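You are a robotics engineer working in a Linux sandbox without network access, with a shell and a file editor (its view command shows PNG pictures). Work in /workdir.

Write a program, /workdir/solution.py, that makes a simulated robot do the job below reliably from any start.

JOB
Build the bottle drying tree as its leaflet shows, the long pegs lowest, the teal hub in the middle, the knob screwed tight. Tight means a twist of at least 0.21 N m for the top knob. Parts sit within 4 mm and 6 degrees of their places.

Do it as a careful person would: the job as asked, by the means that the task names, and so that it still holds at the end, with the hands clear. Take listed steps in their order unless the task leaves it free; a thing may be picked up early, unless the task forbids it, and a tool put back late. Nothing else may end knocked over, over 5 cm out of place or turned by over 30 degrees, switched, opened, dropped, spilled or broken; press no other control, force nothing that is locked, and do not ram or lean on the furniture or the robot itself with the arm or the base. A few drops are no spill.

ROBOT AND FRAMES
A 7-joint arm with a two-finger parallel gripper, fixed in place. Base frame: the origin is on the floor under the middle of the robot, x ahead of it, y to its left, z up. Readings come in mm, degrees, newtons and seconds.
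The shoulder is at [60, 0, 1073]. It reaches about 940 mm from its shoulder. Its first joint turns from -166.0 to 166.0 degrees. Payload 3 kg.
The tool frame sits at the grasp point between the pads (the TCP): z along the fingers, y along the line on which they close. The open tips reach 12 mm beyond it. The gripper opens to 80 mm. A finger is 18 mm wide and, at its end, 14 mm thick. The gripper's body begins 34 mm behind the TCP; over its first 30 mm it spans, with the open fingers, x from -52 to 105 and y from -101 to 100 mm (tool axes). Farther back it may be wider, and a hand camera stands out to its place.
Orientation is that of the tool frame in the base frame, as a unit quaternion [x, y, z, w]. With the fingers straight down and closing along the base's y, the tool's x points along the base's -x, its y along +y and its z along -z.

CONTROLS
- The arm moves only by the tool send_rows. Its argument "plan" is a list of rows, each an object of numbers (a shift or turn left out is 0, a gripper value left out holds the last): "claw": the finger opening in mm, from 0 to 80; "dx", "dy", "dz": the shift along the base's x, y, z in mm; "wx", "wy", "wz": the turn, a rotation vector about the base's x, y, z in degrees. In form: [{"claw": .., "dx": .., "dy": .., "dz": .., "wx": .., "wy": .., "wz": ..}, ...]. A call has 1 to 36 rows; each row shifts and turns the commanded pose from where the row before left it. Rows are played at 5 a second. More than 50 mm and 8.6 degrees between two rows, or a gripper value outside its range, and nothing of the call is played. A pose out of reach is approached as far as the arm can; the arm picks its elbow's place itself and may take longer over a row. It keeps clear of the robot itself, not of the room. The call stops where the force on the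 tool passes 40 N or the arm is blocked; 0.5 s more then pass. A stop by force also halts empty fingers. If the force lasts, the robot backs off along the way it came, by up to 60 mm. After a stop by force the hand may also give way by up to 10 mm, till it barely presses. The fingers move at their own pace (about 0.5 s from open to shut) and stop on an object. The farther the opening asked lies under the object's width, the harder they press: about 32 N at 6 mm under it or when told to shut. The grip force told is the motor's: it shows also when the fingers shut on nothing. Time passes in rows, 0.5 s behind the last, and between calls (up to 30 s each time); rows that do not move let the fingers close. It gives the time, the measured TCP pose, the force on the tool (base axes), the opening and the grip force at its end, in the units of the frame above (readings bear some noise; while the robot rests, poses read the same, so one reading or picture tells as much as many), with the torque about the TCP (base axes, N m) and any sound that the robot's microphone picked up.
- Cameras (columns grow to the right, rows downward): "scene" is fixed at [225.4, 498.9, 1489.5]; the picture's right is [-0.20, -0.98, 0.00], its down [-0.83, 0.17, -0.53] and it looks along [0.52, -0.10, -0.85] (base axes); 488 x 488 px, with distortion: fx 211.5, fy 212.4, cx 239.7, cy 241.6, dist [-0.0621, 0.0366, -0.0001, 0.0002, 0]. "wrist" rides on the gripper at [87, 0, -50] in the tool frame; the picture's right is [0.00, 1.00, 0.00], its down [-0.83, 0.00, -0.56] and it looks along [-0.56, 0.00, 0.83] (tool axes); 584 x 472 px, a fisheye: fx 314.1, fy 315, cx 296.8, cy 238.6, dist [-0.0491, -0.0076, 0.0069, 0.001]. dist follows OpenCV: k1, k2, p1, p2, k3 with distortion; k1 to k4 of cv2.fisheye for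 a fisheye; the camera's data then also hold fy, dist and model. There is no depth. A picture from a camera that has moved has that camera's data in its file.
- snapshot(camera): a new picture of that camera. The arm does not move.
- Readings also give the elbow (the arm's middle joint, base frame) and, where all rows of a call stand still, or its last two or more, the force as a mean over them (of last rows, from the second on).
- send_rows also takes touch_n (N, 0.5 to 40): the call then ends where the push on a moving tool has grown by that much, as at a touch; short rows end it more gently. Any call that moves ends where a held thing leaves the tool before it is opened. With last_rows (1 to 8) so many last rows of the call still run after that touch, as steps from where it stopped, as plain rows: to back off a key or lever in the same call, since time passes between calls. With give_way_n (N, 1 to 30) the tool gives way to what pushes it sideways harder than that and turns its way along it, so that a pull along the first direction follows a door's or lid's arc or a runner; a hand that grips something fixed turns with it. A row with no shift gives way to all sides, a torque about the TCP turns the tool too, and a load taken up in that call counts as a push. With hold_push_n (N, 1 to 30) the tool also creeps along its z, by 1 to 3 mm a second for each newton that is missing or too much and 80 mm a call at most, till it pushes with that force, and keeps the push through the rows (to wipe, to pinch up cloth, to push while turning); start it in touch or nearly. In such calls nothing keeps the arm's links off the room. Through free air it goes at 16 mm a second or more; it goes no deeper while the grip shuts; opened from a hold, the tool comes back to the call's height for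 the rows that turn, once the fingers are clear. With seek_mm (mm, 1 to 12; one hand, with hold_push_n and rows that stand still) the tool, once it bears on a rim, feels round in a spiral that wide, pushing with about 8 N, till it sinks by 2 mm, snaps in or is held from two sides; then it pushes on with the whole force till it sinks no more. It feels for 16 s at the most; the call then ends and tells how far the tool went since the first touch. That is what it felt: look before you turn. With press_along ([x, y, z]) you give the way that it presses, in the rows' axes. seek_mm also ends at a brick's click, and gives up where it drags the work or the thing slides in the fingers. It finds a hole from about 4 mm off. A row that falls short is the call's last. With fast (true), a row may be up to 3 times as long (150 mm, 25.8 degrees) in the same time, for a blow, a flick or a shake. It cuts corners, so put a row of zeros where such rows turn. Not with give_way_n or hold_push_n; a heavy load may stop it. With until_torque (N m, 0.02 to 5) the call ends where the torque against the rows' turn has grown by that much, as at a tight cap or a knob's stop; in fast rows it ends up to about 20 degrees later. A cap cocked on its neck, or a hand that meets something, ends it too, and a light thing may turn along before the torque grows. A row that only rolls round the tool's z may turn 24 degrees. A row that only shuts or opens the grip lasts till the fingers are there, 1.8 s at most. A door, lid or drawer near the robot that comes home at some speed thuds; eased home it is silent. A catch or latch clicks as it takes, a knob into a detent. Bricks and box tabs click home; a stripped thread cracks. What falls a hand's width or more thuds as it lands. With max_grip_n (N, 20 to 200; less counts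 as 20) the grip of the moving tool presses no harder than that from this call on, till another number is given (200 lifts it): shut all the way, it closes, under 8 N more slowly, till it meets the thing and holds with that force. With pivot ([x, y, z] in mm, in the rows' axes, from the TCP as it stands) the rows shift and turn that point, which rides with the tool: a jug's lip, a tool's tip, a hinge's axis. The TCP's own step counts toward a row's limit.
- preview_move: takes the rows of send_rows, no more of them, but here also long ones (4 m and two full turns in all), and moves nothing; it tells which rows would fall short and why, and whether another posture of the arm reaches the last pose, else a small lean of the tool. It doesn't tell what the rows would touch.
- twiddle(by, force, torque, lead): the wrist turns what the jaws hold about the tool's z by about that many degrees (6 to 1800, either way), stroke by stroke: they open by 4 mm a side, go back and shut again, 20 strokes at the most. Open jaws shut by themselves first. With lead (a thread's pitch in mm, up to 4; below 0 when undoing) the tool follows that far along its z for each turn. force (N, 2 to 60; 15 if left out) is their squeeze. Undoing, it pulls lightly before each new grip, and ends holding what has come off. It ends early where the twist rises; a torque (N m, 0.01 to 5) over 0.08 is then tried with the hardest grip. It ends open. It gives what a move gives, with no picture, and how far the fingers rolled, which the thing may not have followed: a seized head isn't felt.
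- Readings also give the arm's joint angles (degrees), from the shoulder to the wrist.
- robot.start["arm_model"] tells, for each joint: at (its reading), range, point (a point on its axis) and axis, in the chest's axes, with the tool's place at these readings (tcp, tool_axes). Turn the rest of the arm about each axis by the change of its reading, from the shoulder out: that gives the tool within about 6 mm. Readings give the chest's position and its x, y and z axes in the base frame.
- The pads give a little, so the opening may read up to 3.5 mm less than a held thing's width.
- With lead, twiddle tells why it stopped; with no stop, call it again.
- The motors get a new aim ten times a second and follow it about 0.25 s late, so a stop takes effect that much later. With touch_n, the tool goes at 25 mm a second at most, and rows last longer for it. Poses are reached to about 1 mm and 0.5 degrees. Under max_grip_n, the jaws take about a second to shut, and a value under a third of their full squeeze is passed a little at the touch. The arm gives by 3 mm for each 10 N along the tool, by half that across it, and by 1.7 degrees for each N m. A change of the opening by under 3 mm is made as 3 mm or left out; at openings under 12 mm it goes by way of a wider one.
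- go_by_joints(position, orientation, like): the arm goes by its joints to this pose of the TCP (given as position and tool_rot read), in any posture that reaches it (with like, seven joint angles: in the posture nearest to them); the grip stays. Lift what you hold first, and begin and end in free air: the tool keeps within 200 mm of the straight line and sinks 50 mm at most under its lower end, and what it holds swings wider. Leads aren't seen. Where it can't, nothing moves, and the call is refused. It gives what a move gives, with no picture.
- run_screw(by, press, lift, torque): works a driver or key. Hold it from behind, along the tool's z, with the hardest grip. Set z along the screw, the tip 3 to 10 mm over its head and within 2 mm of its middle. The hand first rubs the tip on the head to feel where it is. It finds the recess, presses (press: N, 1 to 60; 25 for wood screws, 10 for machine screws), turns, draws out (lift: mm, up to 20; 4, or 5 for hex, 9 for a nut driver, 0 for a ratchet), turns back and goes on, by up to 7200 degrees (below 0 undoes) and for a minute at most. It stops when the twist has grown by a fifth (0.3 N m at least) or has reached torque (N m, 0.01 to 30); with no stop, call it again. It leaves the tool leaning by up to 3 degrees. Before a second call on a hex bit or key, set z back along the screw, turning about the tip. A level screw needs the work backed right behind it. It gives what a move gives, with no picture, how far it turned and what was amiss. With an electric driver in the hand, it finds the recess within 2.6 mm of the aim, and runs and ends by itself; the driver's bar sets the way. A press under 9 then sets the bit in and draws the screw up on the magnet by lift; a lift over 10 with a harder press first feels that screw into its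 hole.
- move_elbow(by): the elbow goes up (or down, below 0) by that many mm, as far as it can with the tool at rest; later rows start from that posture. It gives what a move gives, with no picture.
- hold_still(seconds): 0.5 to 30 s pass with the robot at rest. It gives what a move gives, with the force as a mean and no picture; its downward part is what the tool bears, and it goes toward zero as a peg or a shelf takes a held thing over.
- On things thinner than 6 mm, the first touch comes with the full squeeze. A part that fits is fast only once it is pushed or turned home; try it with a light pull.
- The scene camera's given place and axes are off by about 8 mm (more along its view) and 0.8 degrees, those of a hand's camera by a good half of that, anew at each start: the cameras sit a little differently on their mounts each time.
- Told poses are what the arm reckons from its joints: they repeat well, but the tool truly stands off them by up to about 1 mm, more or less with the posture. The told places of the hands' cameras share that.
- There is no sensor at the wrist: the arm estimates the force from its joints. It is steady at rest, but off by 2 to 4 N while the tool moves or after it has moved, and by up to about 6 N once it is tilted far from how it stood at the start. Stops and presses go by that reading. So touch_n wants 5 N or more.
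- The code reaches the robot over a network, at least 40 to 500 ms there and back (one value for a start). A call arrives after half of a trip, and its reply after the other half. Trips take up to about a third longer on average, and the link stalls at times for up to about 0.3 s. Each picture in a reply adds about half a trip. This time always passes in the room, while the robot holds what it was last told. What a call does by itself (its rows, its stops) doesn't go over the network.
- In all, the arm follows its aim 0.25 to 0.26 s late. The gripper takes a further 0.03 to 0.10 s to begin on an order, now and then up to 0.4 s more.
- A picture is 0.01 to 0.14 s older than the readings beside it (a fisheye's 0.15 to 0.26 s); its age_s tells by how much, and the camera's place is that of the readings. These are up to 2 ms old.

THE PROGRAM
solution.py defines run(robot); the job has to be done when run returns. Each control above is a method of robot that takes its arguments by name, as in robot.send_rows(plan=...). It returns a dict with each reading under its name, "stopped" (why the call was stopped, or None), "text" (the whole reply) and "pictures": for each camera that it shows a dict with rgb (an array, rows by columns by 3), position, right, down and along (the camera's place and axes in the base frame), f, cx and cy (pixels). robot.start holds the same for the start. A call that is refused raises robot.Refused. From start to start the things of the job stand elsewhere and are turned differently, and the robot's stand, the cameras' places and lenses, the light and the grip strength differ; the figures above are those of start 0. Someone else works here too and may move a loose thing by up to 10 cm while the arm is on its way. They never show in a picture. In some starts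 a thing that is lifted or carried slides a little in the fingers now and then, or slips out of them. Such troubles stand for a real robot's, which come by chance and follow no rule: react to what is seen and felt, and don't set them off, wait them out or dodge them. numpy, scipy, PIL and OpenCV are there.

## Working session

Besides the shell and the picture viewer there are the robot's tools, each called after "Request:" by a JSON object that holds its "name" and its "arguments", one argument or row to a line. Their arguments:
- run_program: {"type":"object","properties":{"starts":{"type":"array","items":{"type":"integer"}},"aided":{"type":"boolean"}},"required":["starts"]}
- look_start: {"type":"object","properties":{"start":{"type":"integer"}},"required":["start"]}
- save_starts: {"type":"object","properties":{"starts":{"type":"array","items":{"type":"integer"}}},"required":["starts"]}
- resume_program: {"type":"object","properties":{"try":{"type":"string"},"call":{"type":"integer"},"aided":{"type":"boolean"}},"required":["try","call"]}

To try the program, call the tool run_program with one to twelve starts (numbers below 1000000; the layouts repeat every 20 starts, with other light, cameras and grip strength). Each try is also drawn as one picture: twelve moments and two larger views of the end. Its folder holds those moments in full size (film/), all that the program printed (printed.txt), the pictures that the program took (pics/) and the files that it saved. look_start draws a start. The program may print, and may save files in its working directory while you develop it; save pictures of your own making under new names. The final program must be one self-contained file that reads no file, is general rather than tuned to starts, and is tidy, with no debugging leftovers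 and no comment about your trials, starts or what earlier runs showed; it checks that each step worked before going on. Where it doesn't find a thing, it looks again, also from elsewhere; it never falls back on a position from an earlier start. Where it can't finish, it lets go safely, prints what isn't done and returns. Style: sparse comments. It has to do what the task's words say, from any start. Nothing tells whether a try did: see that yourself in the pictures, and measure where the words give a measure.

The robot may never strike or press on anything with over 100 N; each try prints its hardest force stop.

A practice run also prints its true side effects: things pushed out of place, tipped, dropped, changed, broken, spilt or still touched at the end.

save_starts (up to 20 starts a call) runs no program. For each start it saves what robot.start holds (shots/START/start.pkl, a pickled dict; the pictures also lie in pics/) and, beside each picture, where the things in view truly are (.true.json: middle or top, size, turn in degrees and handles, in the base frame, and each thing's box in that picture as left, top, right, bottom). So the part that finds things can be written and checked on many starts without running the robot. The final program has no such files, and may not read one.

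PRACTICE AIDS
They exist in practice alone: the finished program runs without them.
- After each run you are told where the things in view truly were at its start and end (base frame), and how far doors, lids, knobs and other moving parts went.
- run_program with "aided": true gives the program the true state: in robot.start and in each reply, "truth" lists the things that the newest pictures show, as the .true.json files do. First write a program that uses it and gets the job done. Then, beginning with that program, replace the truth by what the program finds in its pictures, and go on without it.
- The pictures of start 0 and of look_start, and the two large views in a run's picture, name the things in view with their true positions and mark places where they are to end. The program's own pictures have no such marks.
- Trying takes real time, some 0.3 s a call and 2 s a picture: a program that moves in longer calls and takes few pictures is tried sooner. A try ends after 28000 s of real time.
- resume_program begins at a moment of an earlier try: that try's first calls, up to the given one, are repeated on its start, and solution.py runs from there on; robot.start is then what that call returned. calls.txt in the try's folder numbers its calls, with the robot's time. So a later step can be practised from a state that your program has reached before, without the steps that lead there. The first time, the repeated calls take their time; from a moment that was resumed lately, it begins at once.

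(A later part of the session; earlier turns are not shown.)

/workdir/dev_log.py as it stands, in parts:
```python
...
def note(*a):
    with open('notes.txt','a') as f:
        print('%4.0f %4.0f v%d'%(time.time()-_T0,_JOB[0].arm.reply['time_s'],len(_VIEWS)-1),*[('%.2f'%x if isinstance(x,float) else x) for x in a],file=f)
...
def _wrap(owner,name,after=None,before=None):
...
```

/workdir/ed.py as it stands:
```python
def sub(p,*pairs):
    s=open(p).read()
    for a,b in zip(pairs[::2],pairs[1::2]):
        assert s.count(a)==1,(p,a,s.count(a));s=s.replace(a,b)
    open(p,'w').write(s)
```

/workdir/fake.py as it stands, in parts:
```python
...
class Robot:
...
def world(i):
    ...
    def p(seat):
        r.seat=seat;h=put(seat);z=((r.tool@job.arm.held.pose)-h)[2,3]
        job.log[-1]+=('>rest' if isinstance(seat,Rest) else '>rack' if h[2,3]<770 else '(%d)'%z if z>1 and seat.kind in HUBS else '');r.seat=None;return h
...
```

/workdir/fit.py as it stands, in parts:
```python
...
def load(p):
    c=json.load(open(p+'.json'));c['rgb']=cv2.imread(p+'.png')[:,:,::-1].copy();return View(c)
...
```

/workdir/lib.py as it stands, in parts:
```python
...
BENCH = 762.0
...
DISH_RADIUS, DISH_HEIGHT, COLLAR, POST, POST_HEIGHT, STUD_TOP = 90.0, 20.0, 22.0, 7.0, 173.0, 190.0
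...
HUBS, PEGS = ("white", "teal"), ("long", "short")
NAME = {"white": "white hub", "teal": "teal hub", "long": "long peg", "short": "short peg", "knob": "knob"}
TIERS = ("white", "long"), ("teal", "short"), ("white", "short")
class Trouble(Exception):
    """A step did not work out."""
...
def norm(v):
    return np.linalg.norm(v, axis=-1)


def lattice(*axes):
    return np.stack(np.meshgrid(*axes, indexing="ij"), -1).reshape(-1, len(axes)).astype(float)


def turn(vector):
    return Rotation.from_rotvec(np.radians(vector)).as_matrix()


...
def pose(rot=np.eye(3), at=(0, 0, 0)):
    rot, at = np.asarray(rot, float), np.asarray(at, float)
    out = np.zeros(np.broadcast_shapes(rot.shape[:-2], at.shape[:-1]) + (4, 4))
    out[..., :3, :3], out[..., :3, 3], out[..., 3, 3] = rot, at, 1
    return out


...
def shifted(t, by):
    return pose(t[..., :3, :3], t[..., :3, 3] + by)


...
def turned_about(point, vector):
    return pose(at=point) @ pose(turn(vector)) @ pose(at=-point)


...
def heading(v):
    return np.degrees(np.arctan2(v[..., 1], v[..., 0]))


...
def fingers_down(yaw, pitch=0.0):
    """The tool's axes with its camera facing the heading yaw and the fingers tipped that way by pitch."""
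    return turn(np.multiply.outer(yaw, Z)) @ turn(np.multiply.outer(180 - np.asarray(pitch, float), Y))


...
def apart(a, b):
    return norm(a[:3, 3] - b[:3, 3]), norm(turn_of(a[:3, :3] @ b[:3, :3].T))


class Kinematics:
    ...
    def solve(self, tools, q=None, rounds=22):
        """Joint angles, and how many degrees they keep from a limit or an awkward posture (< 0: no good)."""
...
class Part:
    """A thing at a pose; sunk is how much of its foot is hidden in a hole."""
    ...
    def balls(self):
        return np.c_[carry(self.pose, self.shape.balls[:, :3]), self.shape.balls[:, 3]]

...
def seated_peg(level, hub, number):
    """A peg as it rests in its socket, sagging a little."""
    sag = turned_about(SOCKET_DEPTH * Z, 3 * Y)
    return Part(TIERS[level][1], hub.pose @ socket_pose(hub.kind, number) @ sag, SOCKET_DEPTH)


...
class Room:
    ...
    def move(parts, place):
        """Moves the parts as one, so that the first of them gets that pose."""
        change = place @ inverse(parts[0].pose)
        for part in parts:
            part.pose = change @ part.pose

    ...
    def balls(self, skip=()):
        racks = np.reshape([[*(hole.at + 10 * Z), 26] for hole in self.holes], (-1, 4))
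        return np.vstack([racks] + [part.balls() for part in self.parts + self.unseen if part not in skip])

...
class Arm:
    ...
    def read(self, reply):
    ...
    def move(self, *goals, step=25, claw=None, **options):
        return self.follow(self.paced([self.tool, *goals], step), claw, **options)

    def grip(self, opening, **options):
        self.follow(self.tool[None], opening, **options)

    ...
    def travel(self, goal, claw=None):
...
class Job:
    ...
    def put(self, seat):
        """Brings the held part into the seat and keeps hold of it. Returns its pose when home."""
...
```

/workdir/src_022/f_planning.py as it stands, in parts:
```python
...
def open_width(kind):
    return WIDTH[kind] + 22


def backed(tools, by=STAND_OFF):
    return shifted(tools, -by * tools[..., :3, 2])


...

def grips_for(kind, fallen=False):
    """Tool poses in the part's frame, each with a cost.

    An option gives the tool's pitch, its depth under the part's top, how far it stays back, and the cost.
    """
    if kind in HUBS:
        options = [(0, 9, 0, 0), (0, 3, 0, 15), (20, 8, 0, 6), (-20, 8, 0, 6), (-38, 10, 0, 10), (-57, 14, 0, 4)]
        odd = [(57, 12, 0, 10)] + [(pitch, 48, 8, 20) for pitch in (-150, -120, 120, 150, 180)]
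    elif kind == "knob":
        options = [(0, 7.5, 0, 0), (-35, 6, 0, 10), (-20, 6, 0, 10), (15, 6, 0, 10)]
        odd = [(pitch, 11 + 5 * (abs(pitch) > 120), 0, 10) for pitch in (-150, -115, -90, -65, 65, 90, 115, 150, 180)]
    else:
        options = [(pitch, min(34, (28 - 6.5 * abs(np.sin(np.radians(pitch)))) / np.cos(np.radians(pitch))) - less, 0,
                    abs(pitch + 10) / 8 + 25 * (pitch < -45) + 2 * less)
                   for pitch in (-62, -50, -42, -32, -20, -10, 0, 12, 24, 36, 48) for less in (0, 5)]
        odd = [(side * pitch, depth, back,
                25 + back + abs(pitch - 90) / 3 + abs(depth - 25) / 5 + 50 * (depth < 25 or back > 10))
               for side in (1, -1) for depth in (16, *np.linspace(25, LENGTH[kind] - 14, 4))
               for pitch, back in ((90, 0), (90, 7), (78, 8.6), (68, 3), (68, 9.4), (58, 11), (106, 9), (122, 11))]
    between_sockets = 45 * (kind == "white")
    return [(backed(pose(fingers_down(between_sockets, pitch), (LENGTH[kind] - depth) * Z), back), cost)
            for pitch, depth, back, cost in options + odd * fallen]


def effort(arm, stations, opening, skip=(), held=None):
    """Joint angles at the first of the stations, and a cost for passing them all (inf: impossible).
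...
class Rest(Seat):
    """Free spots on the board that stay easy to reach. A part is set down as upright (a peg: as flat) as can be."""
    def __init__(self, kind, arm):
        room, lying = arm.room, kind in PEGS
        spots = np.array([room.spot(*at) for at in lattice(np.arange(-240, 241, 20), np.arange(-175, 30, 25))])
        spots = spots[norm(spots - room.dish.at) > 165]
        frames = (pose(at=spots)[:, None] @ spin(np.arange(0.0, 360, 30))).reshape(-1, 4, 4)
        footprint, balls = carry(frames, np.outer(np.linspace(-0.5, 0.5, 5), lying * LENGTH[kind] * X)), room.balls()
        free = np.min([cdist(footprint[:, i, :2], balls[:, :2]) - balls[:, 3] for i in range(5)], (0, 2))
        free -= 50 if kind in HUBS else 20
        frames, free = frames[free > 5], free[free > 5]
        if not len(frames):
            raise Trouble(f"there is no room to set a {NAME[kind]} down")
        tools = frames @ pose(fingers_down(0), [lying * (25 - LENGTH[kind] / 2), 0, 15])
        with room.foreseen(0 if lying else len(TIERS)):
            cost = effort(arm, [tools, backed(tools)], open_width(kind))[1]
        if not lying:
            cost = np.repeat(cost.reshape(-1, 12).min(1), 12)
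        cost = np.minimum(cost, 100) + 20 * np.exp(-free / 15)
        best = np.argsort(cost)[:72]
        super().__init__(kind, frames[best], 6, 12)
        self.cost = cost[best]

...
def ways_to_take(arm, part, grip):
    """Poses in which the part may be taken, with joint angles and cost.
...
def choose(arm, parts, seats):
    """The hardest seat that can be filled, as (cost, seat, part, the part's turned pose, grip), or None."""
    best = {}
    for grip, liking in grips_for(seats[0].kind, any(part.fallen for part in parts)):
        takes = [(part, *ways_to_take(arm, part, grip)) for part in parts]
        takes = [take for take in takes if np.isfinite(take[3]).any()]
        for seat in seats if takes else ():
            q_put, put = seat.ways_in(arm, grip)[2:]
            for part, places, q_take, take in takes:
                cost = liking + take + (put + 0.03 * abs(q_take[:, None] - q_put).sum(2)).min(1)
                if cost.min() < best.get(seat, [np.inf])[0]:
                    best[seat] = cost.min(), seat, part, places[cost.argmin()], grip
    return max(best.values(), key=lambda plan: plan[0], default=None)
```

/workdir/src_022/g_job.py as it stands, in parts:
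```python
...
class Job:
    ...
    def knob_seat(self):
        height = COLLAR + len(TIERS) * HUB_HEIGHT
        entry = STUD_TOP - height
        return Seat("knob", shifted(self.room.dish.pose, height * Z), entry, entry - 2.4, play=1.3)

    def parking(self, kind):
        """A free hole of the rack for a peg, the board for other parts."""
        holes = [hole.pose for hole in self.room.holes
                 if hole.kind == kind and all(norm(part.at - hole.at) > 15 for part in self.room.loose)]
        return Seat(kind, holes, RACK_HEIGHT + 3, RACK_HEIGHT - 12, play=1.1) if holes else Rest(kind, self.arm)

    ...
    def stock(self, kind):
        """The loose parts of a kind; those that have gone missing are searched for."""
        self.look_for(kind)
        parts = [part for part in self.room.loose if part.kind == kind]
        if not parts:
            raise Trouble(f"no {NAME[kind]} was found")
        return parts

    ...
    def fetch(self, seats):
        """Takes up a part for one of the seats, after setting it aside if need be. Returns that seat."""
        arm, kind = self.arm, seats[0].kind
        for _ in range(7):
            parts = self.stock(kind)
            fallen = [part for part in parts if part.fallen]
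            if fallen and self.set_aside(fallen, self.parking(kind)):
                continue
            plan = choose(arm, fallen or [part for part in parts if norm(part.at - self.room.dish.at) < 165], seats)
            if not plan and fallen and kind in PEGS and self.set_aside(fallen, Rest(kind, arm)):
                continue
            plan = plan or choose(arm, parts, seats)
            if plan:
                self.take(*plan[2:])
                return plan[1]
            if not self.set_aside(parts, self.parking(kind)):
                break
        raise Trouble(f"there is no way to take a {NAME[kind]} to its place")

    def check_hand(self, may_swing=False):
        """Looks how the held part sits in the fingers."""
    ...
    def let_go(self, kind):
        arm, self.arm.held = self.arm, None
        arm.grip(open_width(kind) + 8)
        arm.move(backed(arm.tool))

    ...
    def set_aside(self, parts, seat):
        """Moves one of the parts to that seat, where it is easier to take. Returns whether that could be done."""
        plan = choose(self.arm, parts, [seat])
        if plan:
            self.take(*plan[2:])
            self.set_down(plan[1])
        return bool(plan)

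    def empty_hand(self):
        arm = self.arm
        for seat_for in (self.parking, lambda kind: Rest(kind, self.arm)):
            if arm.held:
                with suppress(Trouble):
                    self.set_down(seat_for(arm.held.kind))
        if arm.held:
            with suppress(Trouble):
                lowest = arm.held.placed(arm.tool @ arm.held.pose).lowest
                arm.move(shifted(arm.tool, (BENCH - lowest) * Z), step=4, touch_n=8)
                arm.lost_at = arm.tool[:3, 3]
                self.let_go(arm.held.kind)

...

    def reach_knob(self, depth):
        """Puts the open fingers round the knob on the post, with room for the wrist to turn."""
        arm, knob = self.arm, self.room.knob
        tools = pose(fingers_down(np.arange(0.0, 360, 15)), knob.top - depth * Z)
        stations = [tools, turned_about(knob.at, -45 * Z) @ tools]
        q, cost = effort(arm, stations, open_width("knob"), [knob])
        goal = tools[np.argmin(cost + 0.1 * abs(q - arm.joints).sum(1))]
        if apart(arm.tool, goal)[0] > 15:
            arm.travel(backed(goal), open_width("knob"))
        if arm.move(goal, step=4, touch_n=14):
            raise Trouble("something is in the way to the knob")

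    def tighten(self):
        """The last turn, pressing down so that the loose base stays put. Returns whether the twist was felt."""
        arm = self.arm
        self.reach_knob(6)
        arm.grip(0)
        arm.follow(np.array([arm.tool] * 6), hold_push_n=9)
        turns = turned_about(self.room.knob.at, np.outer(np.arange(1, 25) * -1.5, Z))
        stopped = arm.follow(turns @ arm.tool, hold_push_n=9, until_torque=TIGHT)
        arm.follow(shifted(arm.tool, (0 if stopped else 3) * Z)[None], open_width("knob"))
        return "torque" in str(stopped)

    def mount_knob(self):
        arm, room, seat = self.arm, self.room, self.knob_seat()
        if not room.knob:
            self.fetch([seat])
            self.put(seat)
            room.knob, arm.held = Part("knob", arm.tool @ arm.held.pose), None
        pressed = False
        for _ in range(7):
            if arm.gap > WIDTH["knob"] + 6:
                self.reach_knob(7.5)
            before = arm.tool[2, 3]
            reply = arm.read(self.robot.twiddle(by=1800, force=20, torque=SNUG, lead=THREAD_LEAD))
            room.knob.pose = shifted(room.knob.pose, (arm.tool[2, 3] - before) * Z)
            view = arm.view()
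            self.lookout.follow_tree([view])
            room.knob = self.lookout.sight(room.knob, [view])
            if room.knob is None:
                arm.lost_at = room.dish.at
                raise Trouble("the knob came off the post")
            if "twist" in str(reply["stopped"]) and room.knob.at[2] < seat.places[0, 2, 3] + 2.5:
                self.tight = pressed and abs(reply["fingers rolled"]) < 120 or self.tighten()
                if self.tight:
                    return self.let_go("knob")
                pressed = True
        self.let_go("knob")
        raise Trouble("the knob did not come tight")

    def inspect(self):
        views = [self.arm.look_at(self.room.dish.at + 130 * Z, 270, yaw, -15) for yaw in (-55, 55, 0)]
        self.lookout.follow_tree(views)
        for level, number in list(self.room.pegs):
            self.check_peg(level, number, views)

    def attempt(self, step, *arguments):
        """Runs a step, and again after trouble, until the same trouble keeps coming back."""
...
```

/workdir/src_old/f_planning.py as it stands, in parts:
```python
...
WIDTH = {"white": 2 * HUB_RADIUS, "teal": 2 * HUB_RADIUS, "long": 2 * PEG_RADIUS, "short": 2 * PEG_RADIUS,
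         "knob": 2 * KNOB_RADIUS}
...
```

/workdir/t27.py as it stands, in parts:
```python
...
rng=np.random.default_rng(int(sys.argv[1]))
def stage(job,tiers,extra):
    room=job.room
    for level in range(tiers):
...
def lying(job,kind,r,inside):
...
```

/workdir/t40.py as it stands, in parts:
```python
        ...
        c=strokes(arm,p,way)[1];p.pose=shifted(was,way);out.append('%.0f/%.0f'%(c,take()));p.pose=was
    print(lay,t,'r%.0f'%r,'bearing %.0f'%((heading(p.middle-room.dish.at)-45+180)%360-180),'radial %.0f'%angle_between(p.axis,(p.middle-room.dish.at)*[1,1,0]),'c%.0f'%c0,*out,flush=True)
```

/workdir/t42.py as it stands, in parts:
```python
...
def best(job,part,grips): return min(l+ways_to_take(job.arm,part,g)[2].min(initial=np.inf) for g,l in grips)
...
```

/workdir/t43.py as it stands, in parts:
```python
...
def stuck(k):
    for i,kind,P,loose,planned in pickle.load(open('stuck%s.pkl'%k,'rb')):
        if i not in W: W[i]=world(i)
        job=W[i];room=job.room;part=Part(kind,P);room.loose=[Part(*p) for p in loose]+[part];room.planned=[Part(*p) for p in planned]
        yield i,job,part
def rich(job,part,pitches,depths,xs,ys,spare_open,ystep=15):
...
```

```bash
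cd /workdir && python3 - <<'EOF'
from ed import sub
sub('src/f_planning.py',
"""    return WIDTH[kind] + 22
""","""    return WIDTH[kind] + (16 if kind == "knob" else 22)
""",
"""def grips_for(kind, fallen=False):
    \"\"\"Tool poses in the part's frame, each with a cost.
""","""def grips_for(kind, awkward=False):
    \"\"\"Tool poses in the part's frame, each with a cost; the awkward ones serve for fallen or hemmed-in parts.
""",
"""        odd = [(57, 12, 0, 10)] + [(pitch, 48, 8, 20) for pitch in (-150, -120, 120, 150, 180)]
""","""        odd = [(57, 12, 0, 10)] + [(pitch, 48, 8, 20) for pitch in (-150, -120, 120, 150, 180)]
        odd += [(pitch, 7, 0, 25) for pitch in (-48, -29, -10, 10, 32, 45)]
""",
"""        odd = [(pitch, 11 + 5 * (abs(pitch) > 120), 0, 10) for pitch in (-150, -115, -90, -65, 65, 90, 115, 150, 180)]
""","""        odd = [(pitch, 11 + 5 * (abs(pitch) > 120), 0, 10) for pitch in (-150, -115, -90, -65, 65, 90, 115, 150, 180)]
        odd += [(pitch, 2, 0, 25) for pitch in (-50, -42, -35, -27, -20, -13, -6, 5, 10, 16, 22)]
""",
"""options + odd * fallen]""","""options + odd * awkward]""",
"""    for grip, liking in grips_for(seats[0].kind, any(part.fallen for part in parts)):
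""","""    for grip, liking in grips_for(seats[0].kind, isinstance(seats[0], Rest) or any(part.fallen for part in parts)):
""",
"""        spots = spots[norm(spots - room.dish.at) > 165]
""","""        spots = spots[cdist(spots, [room.dish.at, room.origin]).min(1) > 165]
""",
"""    return max(best.values(), key=lambda plan: plan[0], default=None)
""","""    return max(best.values(), key=lambda plan: plan[0], default=None)


def place_for_tree(arm, part):
    \"\"\"A place with a clear way to it, at which the tree would leave room to take the part; or None.\"\"\"
    room, was, things = arm.room, arm.room.dish.pose, arm.room.balls(arm.room.tree)
    spots = np.array([room.spot(*at) for at in lattice(np.arange(-140, 141, 20), np.arange(-100, 1, 20))])
    gaps = np.array([cdist(step[:, :2], things[:, :2]) - things[:, 3] for step in np.linspace(was[:3, 3], spots, 12)])
    clear = np.all(gaps > np.minimum(gaps[0] - 2, DISH_RADIUS + 22), axis=(0, 2))
    clear &= arm.kinematics.solve(pose(fingers_down(heading(room.back)), spots + STUD_TOP * Z))[1] > 0
    spots = spots[clear]
    merit = cdist(spots, part.balls()[:, :3]).min(1) - 0.4 * norm(spots - was[:3, 3])
    for spot in spots[np.argsort(-merit)[:12:3]]:
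        room.move(room.tree, pose(was[:3, :3], spot))
        free = any(np.isfinite(ways_to_take(arm, part, grip)[2]).any() for grip, _ in grips_for(part.kind, True))
        room.move(room.tree, was)
        if free:
            return spot
    return None
""")
sub('src/g_job.py',
"""            if not self.set_aside(parts, self.parking(kind)):
                break
        raise Trouble(f"there is no way to take a {NAME[kind]} to its place")
""","""            if not self.set_aside(parts, self.parking(kind)):
                self.dig_out(parts[0])
                break
        raise Trouble(f"there was no way to take a {NAME[kind]} to its place")
""",
"""    def empty_hand(self):
""","""    def reach_top(self, depth):
        \"\"\"Puts the open fingers round the knob on the post, or the bare stud, with room for the wrist to turn.\"\"\"
        arm, room = self.arm, self.room
        knob = room.knob or Part("knob", self.knob_seat().places[0])
        tools = pose(fingers_down(np.arange(0.0, 360, 15)), knob.top - depth * Z)
        stations = [tools, turned_about(knob.at, -45 * Z) @ tools]
        q, cost = effort(arm, stations, open_width("knob"), [knob, room.dish])
        goal = tools[np.argmin(cost + 0.1 * abs(q - arm.joints).sum(1))]
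        if apart(arm.tool, goal)[0] > 15:
            arm.travel(backed(goal), open_width("knob"))
        if arm.move(goal, step=4, touch_n=14):
            raise Trouble("something is in the way to the top of the post")

    def carry_tree(self, spot):
        \"\"\"Lifts the tree by its stud, just off the board, and stands it on that spot.\"\"\"
        arm, room = self.arm, self.room
        if norm(spot - room.dish.at) < 8:
            return
        self.reach_top(7.5)
        arm.grip(0)
        start, way = arm.tool, (spot - room.dish.at) * [1, 1, 0]
        if arm.gap > 3:
            arm.move(shifted(start, 5 * Z), shifted(start, 5 * Z + way), step=4, touch_n=18)
            arm.move(shifted(arm.tool, (start - arm.tool)[2, 3] * Z), step=2)
            room.move(room.tree, shifted(room.dish.pose, (arm.tool - start)[:3, 3] * [1, 1, 0]))
        self.let_go("knob")
        self.inspect()
        if norm(spot - room.dish.at) > 15:
            raise Trouble("the tree could not be moved")

    def dig_out(self, part):
        \"\"\"Stands the tree elsewhere for as long as it takes to set aside a part that it hems in.\"\"\"
        def clear_away():
            parts = [other for other in self.stock(part.kind) if other.fallen] or self.stock(part.kind)
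            return self.set_aside(parts, self.parking(part.kind)) or self.set_aside(parts, Rest(part.kind, self.arm))

        spot = place_for_tree(self.arm, part)
        if spot is not None:
            try:
                self.attempt(self.carry_tree, spot)
                self.attempt(clear_away)
            finally:
                self.attempt(self.carry_tree, self.room.origin)

    def empty_hand(self):
""",
"""    def reach_knob(self, depth):
        \"\"\"Puts the open fingers round the knob on the post, with room for the wrist to turn.\"\"\"
        arm, knob = self.arm, self.room.knob
        tools = pose(fingers_down(np.arange(0.0, 360, 15)), knob.top - depth * Z)
        stations = [tools, turned_about(knob.at, -45 * Z) @ tools]
        q, cost = effort(arm, stations, open_width("knob"), [knob])
        goal = tools[np.argmin(cost + 0.1 * abs(q - arm.joints).sum(1))]
        if apart(arm.tool, goal)[0] > 15:
            arm.travel(backed(goal), open_width("knob"))
        if arm.move(goal, step=4, touch_n=14):
            raise Trouble("something is in the way to the knob")

""","",
"self.reach_knob(6)","self.reach_top(6)","self.reach_knob(7.5)","self.reach_top(7.5)")
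EOF
cat >> dev_log.py <<'EOF'
_wrap(_G,'place_for_tree',lambda r,arm,p:note('place_for_tree',p.kind,p.middle,None if r is None else r-arm.room.dish.at))
_wrap(Job,'carry_tree',lambda r,s,spot:note('  carried',s.room.dish.at-spot,heading(s.room.dish.pose[:3,0])),lambda s,spot:note('carry',spot-s.room.dish.at,heading(s.room.dish.pose[:3,0])))
EOF
./build.sh; cat t27.py | head -30
cat > t44.py <<'EOF'
from t43 import *
for i,job,part in stuck(sys.argv[1]):
    room=job.room;t0=time.time();G=grips_for(part.kind,True);r='now' if np.isfinite(best(job,part,G)) else None
    if not r:
        if part.kind=='knob': room.loose=[part];room.planned=[];tiers=3
        else: tiers=len([p for p in room.planned if p.kind in HUBS]);room.planned=[]
        room.hubs=[Part(TIERS[l][0],shifted(room.dish.pose,(COLLAR+l*52)*Z)) for l in range(tiers)]
        room.pegs={(l,n):seated_peg(l,room.hubs[l],n) for l in range(tiers) for n in range(4)}
        r='late' if np.isfinite(best(job,part,G)) else None
        if not r:
            s=place_for_tree(job.arm,part);r='STUCK' if s is None else 'dig %.0f %.0f'%((s-room.origin)@np.cross(room.back,Z),(s-room.origin)@room.back)
        room.hubs=[];room.pegs={}
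    print(i,part.kind,'%4.0f %4.0f d%.0f'%((part.at-room.origin)@np.cross(room.back,Z),(part.at-room.origin)@room.back,norm(part.at-room.origin)),r,'t%.0f'%(time.time()-t0),flush=True)
EOF
(timeout 560 python3 t44.py 0 > a.txt 2>&1 &) ; timeout 560 python3 t44.py 1 > b.txt 2>&1; sleep 30; cat a.txt b.txt | sort -k2,2 -k3,3n | grep -v -E ' now | late '; cat a.txt b.txt | awk '{print $2,$6}' | sort | uniq -c
```

```text
from fake import *
rng=np.random.default_rng(int(sys.argv[1]))
def stage(job,tiers,extra):
    room=job.room
    for level in range(tiers):
        kind,pk=TIERS[level];hub=Part(kind,shifted(room.dish.pose,(COLLAR+level*HUB_HEIGHT)*Z));room.hubs.append(hub);room.loose.remove([p for p in room.loose if p.kind==kind][0])
        for n in range(4 if level<tiers-1 else extra):
            room.pegs[level,n]=seated_peg(level,hub,n);room.loose.remove([p for p in room.loose if p.kind==pk][0])
def lying(job,kind,r,inside):
    room=job.room
    for _ in range(500):
        a=rng.uniform(0,360);mid=room.dish.at+turn(a*Z)[:,0]*r+(10 if inside else 6.2)*Z;ax=turn(rng.uniform(0,360)*Z)[:,0]
        p=Part(kind,pose(turn(heading(ax)*Z)@turn(90*Y),mid-LENGTH[kind]/2*ax));b=p.balls();d=norm((b[:,:3]-room.dish.at)[:,:2])
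        if inside and (d.max()>78 or d.min()<26) or not inside and d.min()<97: continue
        if room.height_over(b[:,:3],-99).min()<8: continue
        B=room.balls([room.dish])
        if (cdist(b[:,:3],B[:,:3])-B[:,3]).min()>6: return p
def G(kind,ds,pb): return [backed(pose(fingers_down(0,s*pi),(LENGTH[kind]-d)*Z),b) for d in ds for pi,b in pb for s in ((1,-1))]
def feas(arm,p,grips,skew=0):
    tools=np.array([p.pose@spin(a)@g for g in grips for a in (0,180)])
    tools=tools[tools[:,2,2]<0]
    if skew: tools=np.concatenate([[turned_about(t[:3,3],s*skew*Z)@t for t in tools] for s in (1,-1)])
    op=open_width(p.kind)+(12 if skew else 0)
    q,c=effort(arm,[tools,backed(tools),backed(tools,22)],op,[p])
    return c.min()
for r,inside in ((45,1),(60,1),(110,0),(125,0),(145,0),(170,0),(200,0)):
    rows=[]
    for n in range(14):
        job=world(rng.integers(20));t=int(rng.integers(1,4));stage(job,t,int(rng.integers(0,4)));kind=TIERS[t-1][1]
        job.room.loose.remove([p for p in job.room.loose if p.kind==kind][0])
12 knob   64   92 d112 dig -120 -100 t1
1 knob   66   93 d114 dig -120 -100 t1
13 knob   75   83 d112 dig -120 -100 t1
17 knob   81   71 d108 dig -120 -100 t1
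18 knob   81   87 d119 dig -120 -100 t1
11 knob   82   87 d119 dig -120 -100 t1
6 knob   82   82 d116 dig -120 -100 t0
11 knob   85   80 d116 dig -120 -100 t1
17 knob   85   68 d109 dig -120 -100 t1
5 knob   86   73 d113 dig -120 -100 t1
4 knob   87   68 d111 dig -120 -100 t1
5 knob   91   70 d115 dig -120 -100 t1
15 knob   92  100 d136 dig -120 -100 t1
7 knob   92   71 d116 dig -120 -100 t1
12 knob   94   91 d131 dig -120 -100 t0
14 knob   94   97 d135 dig -120 -100 t1
0 knob   95   89 d130 dig -120 -100 t1
11 knob   95   52 d108 dig -120 -100 t1
8 knob   99   52 d112 dig -120 -100 t0
10 knob  100   87 d133 dig -120 -100 t1
4 knob  101   97 d140 dig -120 -100 t1
8 knob  103   51 d115 dig -120 -100 t1
8 knob  106   82 d135 dig -120 -100 t1
8 knob  107   94 d142 dig -120 -100 t1
8 knob  108   80 d135 dig -120 -100 t1
4 knob  110   96 d146 dig -120 -100 t1
7 knob  117   95 d151 dig -120 -100 t1
15 knob  118   99 d154 dig -120 -100 t1
7 knob  123   83 d148 dig -120 -100 t1
19 knob  151   89 d176 dig -120 -100 t1
11 knob  183   95 d206 dig -120 -100 t1
11 knob  191   89 d211 dig -120 -100 t1
11 knob  192   84 d209 dig -120 -100 t1
11 knob  202   87 d220 dig -120 -100 t0
11 knob  209   70 d220 dig -120 -100 t1
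11 knob  230   99 d251 STUCK t1
0 knob  232   83 d247 dig -120 -100 t1
0 teal   31 -138 d141 STUCK t0
6 white -259   65 d267 STUCK t1
17 white -149   69 d164 dig 100 -100 t0
12 white -146   67 d161 dig 100 -100 t1
16 white -146   69 d161 dig 100 -100 t0
17 white -146   68 d161 dig 100 -100 t0
18 white -146   65 d159 dig 100 -100 t0
10 white -144   66 d159 dig 100 -100 t0
11 white -144   66 d159 dig 100 -100 t0
4 white -144   64 d157 dig 100 -100 t0
2 white -142   62 d154 dig 40 -100 t0
2 white -138   60 d150 dig 40 -100 t0
4 white -138   60 d151 dig 100 -100 t0
6 white -138   70 d155 dig 100 -100 t0
3 white -137   59 d149 dig 80 -100 t0
14 white -133   54 d143 dig 100 -100 t0
15 white -132   54 d143 dig 100 -100 t0
10 white -131   50 d140 dig 100 -100 t1
11 white -131   50 d140 dig 100 -100 t1
17 white -130   48 d139 dig 100 -100 t1
6 white -128   67 d144 dig 100 -100 t0
0 white -126   66 d142 dig 80 -100 t0
1 white -126   65 d141 dig 80 -100 t0
2 white -126   64 d141 dig 40 -100 t0
3 white -125   63 d140 dig 80 -100 t0
2 white -123   67 d140 dig 40 -100 t0
14 white -121   69 d140 dig 100 -100 t0
15 white -121   70 d139 dig 100 -100 t0
      1 knob STUCK
     36 knob dig
     18 knob late
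     34 knob now
      1 teal STUCK
      3 teal now
      1 white STUCK
     26 white dig
      6 white now
```

```bash
cd /workdir && cat > t45.py <<'EOF'
from t43 import *
for n,(i,job,part) in enumerate(stuck(sys.argv[1])):
    if part.kind=='white' and n%2==0: print(i,part.at-job.room.origin,rich(job,part,np.arange(-80,71,5),[7],[0],[0],22))
EOF
python3 t45.py 0
cat > t46.py <<'EOF'
# whole step for hemmed-in parts
from fake import *
exec(open('t27.py').read().split('for r,inside')[0].split('\n',1)[1])
def patch(job):
    room=job.room;sd=job.set_down;ct=job.carry_tree;job.inspect=lambda:None
    def set_down(seat):
        h=[];put=job.put
        job.put=lambda s:(h.append(put(s)),h[0])[1]
        try: sd(seat)
        finally: job.put=put
        if Part(seat.kind,h[0]).fallen: room.loose.append(Part(seat.kind,h[0]))
    def carry_tree(s): job.robot.kind='short';job.log.append('CARRY%s'%np.round((s-room.dish.at)[:2]));ct(s)
    job.set_down,job.carry_tree=set_down,carry_tree
if sys.argv[2]=='stuck':
  for n,(i,kind,P,loose,planned) in enumerate(pickle.load(open('stuck%s.pkl'%sys.argv[1],'rb'))):
    if n%3 or norm(P[:3,3]-world(i).room.origin)>170 or kind=='teal': continue
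    job=world(i);room=job.room;stage(job,3 if kind=='knob' else 2,4);patch(job);t0=time.time()
    part=[p for p in room.loose if p.kind==kind][0];part.pose=P
    try: job.attempt(*((job.mount_knob,) if kind=='knob' else (job.mount_hub,2)));res='ok'
    except Trouble as e: res='FAIL '+str(e)
    print(i,kind,' '.join(job.log).replace('TROUBLE:there was no way to take a','T:'),res,'off %.0f t%.0f'%(norm(room.dish.at-room.origin),time.time()-t0),flush=True)
else:
  for n in range(int(sys.argv[2])):
    lay=rng.integers(20);job=world(lay);t=int(rng.choice([1,3,3]));stage(job,t,3);kind=TIERS[t-1][1];room=job.room
    room.loose.remove([p for p in room.loose if p.kind==kind][0]);inside=sys.argv[3]=='in';r=rng.uniform(40,65) if inside else rng.uniform(98,float(sys.argv[3]))
    p=lying(job,kind,r,inside)
    if p is None: continue
    room.loose.append(p);t0=time.time();patch(job);b=(heading(p.middle-room.dish.at)-45+180)%360-180
    try: job.attempt(job.mount_peg,t-1);res='ok'
    except Trouble as e: res='FAIL '+str(e)
    print(lay,kind,t,'r%.0f'%r,'bearing %.0f'%b,' '.join(job.log).replace('TROUBLE:there was no way to take a','T:'),res,'off %.0f t%.0f'%(norm(room.dish.at-room.origin),time.time()-t0),flush=True)
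EOF
(timeout 500 python3 t46.py 0 stuck > a.txt 2>&1 &) ; timeout 500 python3 t46.py 1 30 135 > b.txt 2>&1; cut -c1-220 a.txt b.txt
```

```text
0 [-42.82 135.6    0.  ] (np.float64(2.4102354049682617), array([180., -70.,   7.,   0.,   0.]))
2 [-56.46 143.77   0.  ] (np.float64(9.71565428016686), array([180., -65.,   7.,   0.,   0.]))
2 [-43.72 133.91   0.  ] (np.float64(3.2576818466186523), array([180., -70.,   7.,   0.,   0.]))
4 [-55.32 140.42   0.  ] (np.float64(9.71565428016686), array([180., -65.,   7.,   0.,   0.]))
6 [-135.72  215.2     0.  ] (np.float64(19.373066958946424), array([90., 30.,  7.,  0.,  0.]))
6 [-128.54  207.79    0.  ] (np.float64(26.059532165527344), array([90., 25.,  7.,  0.,  0.]))
6 [-137.3   229.22    0.  ] (np.float64(9.016672116118457), array([90., 35.,  7.,  0.,  0.]))
10 [-55.68 148.63   0.  ] (np.float64(9.71565428016686), array([180., -65.,   7.,   0.,   0.]))
12 [-55.72 151.12   0.  ] (np.float64(9.71565428016686), array([180., -65.,   7.,   0.,   0.]))
14 [-36.94 134.87   0.  ] (np.float64(-0.32366889901470586), array([180., -75.,   7.,   0.,   0.]))
0 knob CARRY[-156.   14.] |k10>rest CARRY[156. -14.] T: knob to its place |k-20>rest |k0 ok off 0 t7
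0 white CARRY[ -14. -127.] |w-20>rest CARRY[ 14. 127.] T: white hub to its place |w-20(3) ok off 0 t4
2 white CARRY[-42. -99.] |w0>rest CARRY[42. 99.] T: white hub to its place |w0(3) ok off 0 t4
4 knob CARRY[-156.   14.] |k10>rest CARRY[156. -14.] T: knob to its place |k22>rest |k0 ok off 0 t5
4 white CARRY[  -0. -141.] |w-20>rest CARRY[  0. 141.] T: white hub to its place |w-20(3) ok off 0 t5
6 knob CARRY[-156.   14.] |k5>rest CARRY[156. -14.] T: knob to its place |k-20>rest |k0 ok off 0 t7
6 white CARRY[   0. -141.] |w20>rest CARRY[  0. 141.] T: white hub to its place |w0(3) ok off 0 t3
8 knob CARRY[-156.   14.] |k0>rest CARRY[156. -14.] T: knob to its place |k-27>rest |k0 ok off 0 t7
8 knob CARRY[-156.   14.] |k10>rest CARRY[156. -14.] T: knob to its place |k-27>rest |k0 ok off 0 t7
8 knob CARRY[-156.   14.] |k0>rest CARRY[156. -14.] T: knob to its place |k-27>rest |k0 ok off 0 t8
12 knob CARRY[-156.   14.] |k5>rest CARRY[156. -14.] T: knob to its place |k-27>rest |k0 ok off 0 t6
12 knob CARRY[-156.   14.] |k0>rest CARRY[156. -14.] T: knob to its place |k-27>rest |k0 ok off 0 t8
14 knob CARRY[-156.   14.] |k0>rest CARRY[156. -14.] T: knob to its place |k-35>rest |k0 ok off 0 t7
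14 knob CARRY[-156.   14.] |k-20>rest CARRY[156. -14.] T: knob to its place |k-35>rest |k0 ok off 0 t7
16 knob CARRY[-156.   14.] |k0>rest CARRY[156. -14.] T: knob to its place |k-27>rest |k0 ok off 0 t7
18 knob CARRY[-156.   14.] |k0>rest CARRY[156. -14.] T: knob to its place |k-20>rest |k0 ok off 0 t9
9 short 3 r133 bearing 67 58 ok off 0 t4
5 short 3 r113 bearing -134 CARRY[-85.  85.] -106>rest CARRY[ 85. -85.] T: short peg to its place -90>rack -20 ok off 0 t30
16 long 1 r127 bearing 64 68>rack -10 ok off 0 t5
19 long 1 r113 bearing 150 -122>rest -90>rack -10 ok off 0 t11
14 long 1 r134 bearing 179 CARRY[ 28. -28.] -106>rest CARRY[-28.  28.] T: long peg to its place -90>rack -10 ok off 0 t17
7 short 3 r132 bearing 120 90>rest -90>rack -20 ok off 0 t15
9 short 3 r130 bearing 168 T: short peg to its place T: short peg to its place T: short peg to its place FAIL there was no way to take a short peg to its place off 0 t20
6 short 3 r117 bearing 139 CARRY[  28. -113.] -90>rest CARRY[-28. 113.] T: short peg to its place -78>rack -10 ok off 0 t25
1 long 1 r128 bearing -115 -90>rack -10 ok off 0 t5
17 long 1 r116 bearing -163 CARRY[-28.  28.] -122>rest CARRY[ 28. -28.] T: long peg to its place -90>rack -10 ok off 0 t19
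19 short 3 r131 bearing -108 CARRY[-156.   14.] -78>rack CARRY[156. -14.] T: short peg to its place -20 ok off 0 t15
2 short 3 r110 bearing -170 CARRY[-85.  85.] -90>rack CARRY[ 85. -85.] T: short peg to its place -10 ok off 0 t14
17 short 3 r121 bearing 151 CARRY[ 28. -85.] 90>rest CARRY[-28.  85.] T: short peg to its place -90>rack -10 ok off 0 t18
15 short 3 r107 bearing -166 CARRY[-85.  85.] -90>rack CARRY[ 85. -85.] T: short peg to its place -10 ok off 0 t13
4 short 3 r129 bearing -143 -122>rest -90>rack -10 ok off 0 t13
5 short 3 r112 bearing 68 CARRY[ -14. -127.] -90>rack CARRY[ 14. 127.] T: short peg to its place -10 ok off 0 t14
2 short 3 r127 bearing 170 -122>rest -78>rack -10 ok off 0 t12
19 short 3 r117 bearing 137 CARRY[ 14. -14.] -122>rest CARRY[-14.  14.] T: short peg to its place -78>rack -20 ok off 0 t18
19 long 1 r126 bearing 143 T: long peg to its place T: long peg to its place T: long peg to its place FAIL there was no way to take a long peg to its place off 0 t19
2 short 3 r133 bearing -132 -106>rest -78>rack -10 ok off 0 t14
17 short 3 r112 bearing -55 CARRY[-156.   14.] 90>rest CARRY[156. -14.] T: short peg to its place -78>rack -10 ok off 0 t15
10 short 3 r114 bearing 30 T: short peg to its place T: short peg to its place T: short peg to its place FAIL there was no way to take a short peg to its place off 0 t26
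7 long 1 r109 bearing -99 CARRY[-57.  57.] -90>rack CARRY[ 57. -57.] T: long peg to its place -10 ok off 0 t11
4 short 3 r121 bearing 157 58 ok off 0 t3
13 short 3 r120 bearing -95 CARRY[-156.   14.] -90>rack CARRY[156. -14.] T: short peg to its place -10 ok off 0 t11
1 short 3 r109 bearing 149 T: short peg to its place T: short peg to its place T: short peg to its place FAIL there was no way to take a short peg to its place off 0 t17
1 short 3 r121 bearing -163 -68>rack -10 ok off 0 t4
7 short 3 r99 bearing -2 T: short peg to its place T: short peg to its place T: short peg to its place FAIL there was no way to take a short peg to its place off 0 t26
3 long 1 r120 bearing 110 -122>rest -90>rack -10 ok off 0 t10
3 long 1 r112 bearing 33 T: long peg to its place T: long peg to its place T: long peg to its place FAIL there was no way to take a long peg to its place off 0 t17
```

```bash
cd /workdir && python3 - <<'EOF'
from ed import sub
sub('src/f_planning.py',
"for pitch in (-48, -29, -10, 10, 32, 45)]","for pitch in (-66, -48, -29, -10, 10, 32, 45)]",
"""    clear = np.all(gaps > np.minimum(gaps[0] - 2, DISH_RADIUS + 22), axis=(0, 2))
""","""    sweep = DISH_RADIUS + np.where(things[:, 2] > BENCH + 60, 22, 3)
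    clear = np.all(gaps > np.minimum(gaps[0] - 2, sweep), axis=(0, 2))
""")
EOF
cat > dev_dig.py <<'EOF'

_fetch=Job.fetch;_DUG=set()
def _digging(s,seats):
    k=seats[0].kind;key=(k,len(s.room.hubs),len(s.room.pegs))
    if key in (('long',1,3),('white',2,8),('knob',3,12)) and key not in _DUG:
        _DUG.add(key);s.dig_out(s.stock(k)[0]);raise Trouble('forced dig')
    return _fetch(s,seats)
Job.fetch=_digging
EOF
./build.sh dev_log.py dev_dig.py; timeout 550 python3 t46.py 1 30 135 | grep -E "FAIL" | cut -c1-40
```

```text
10 short 3 r114 bearing 30 T: short peg 
7 short 3 r99 bearing -2 T: short peg to
3 long 1 r112 bearing 33 T: long peg to 
```

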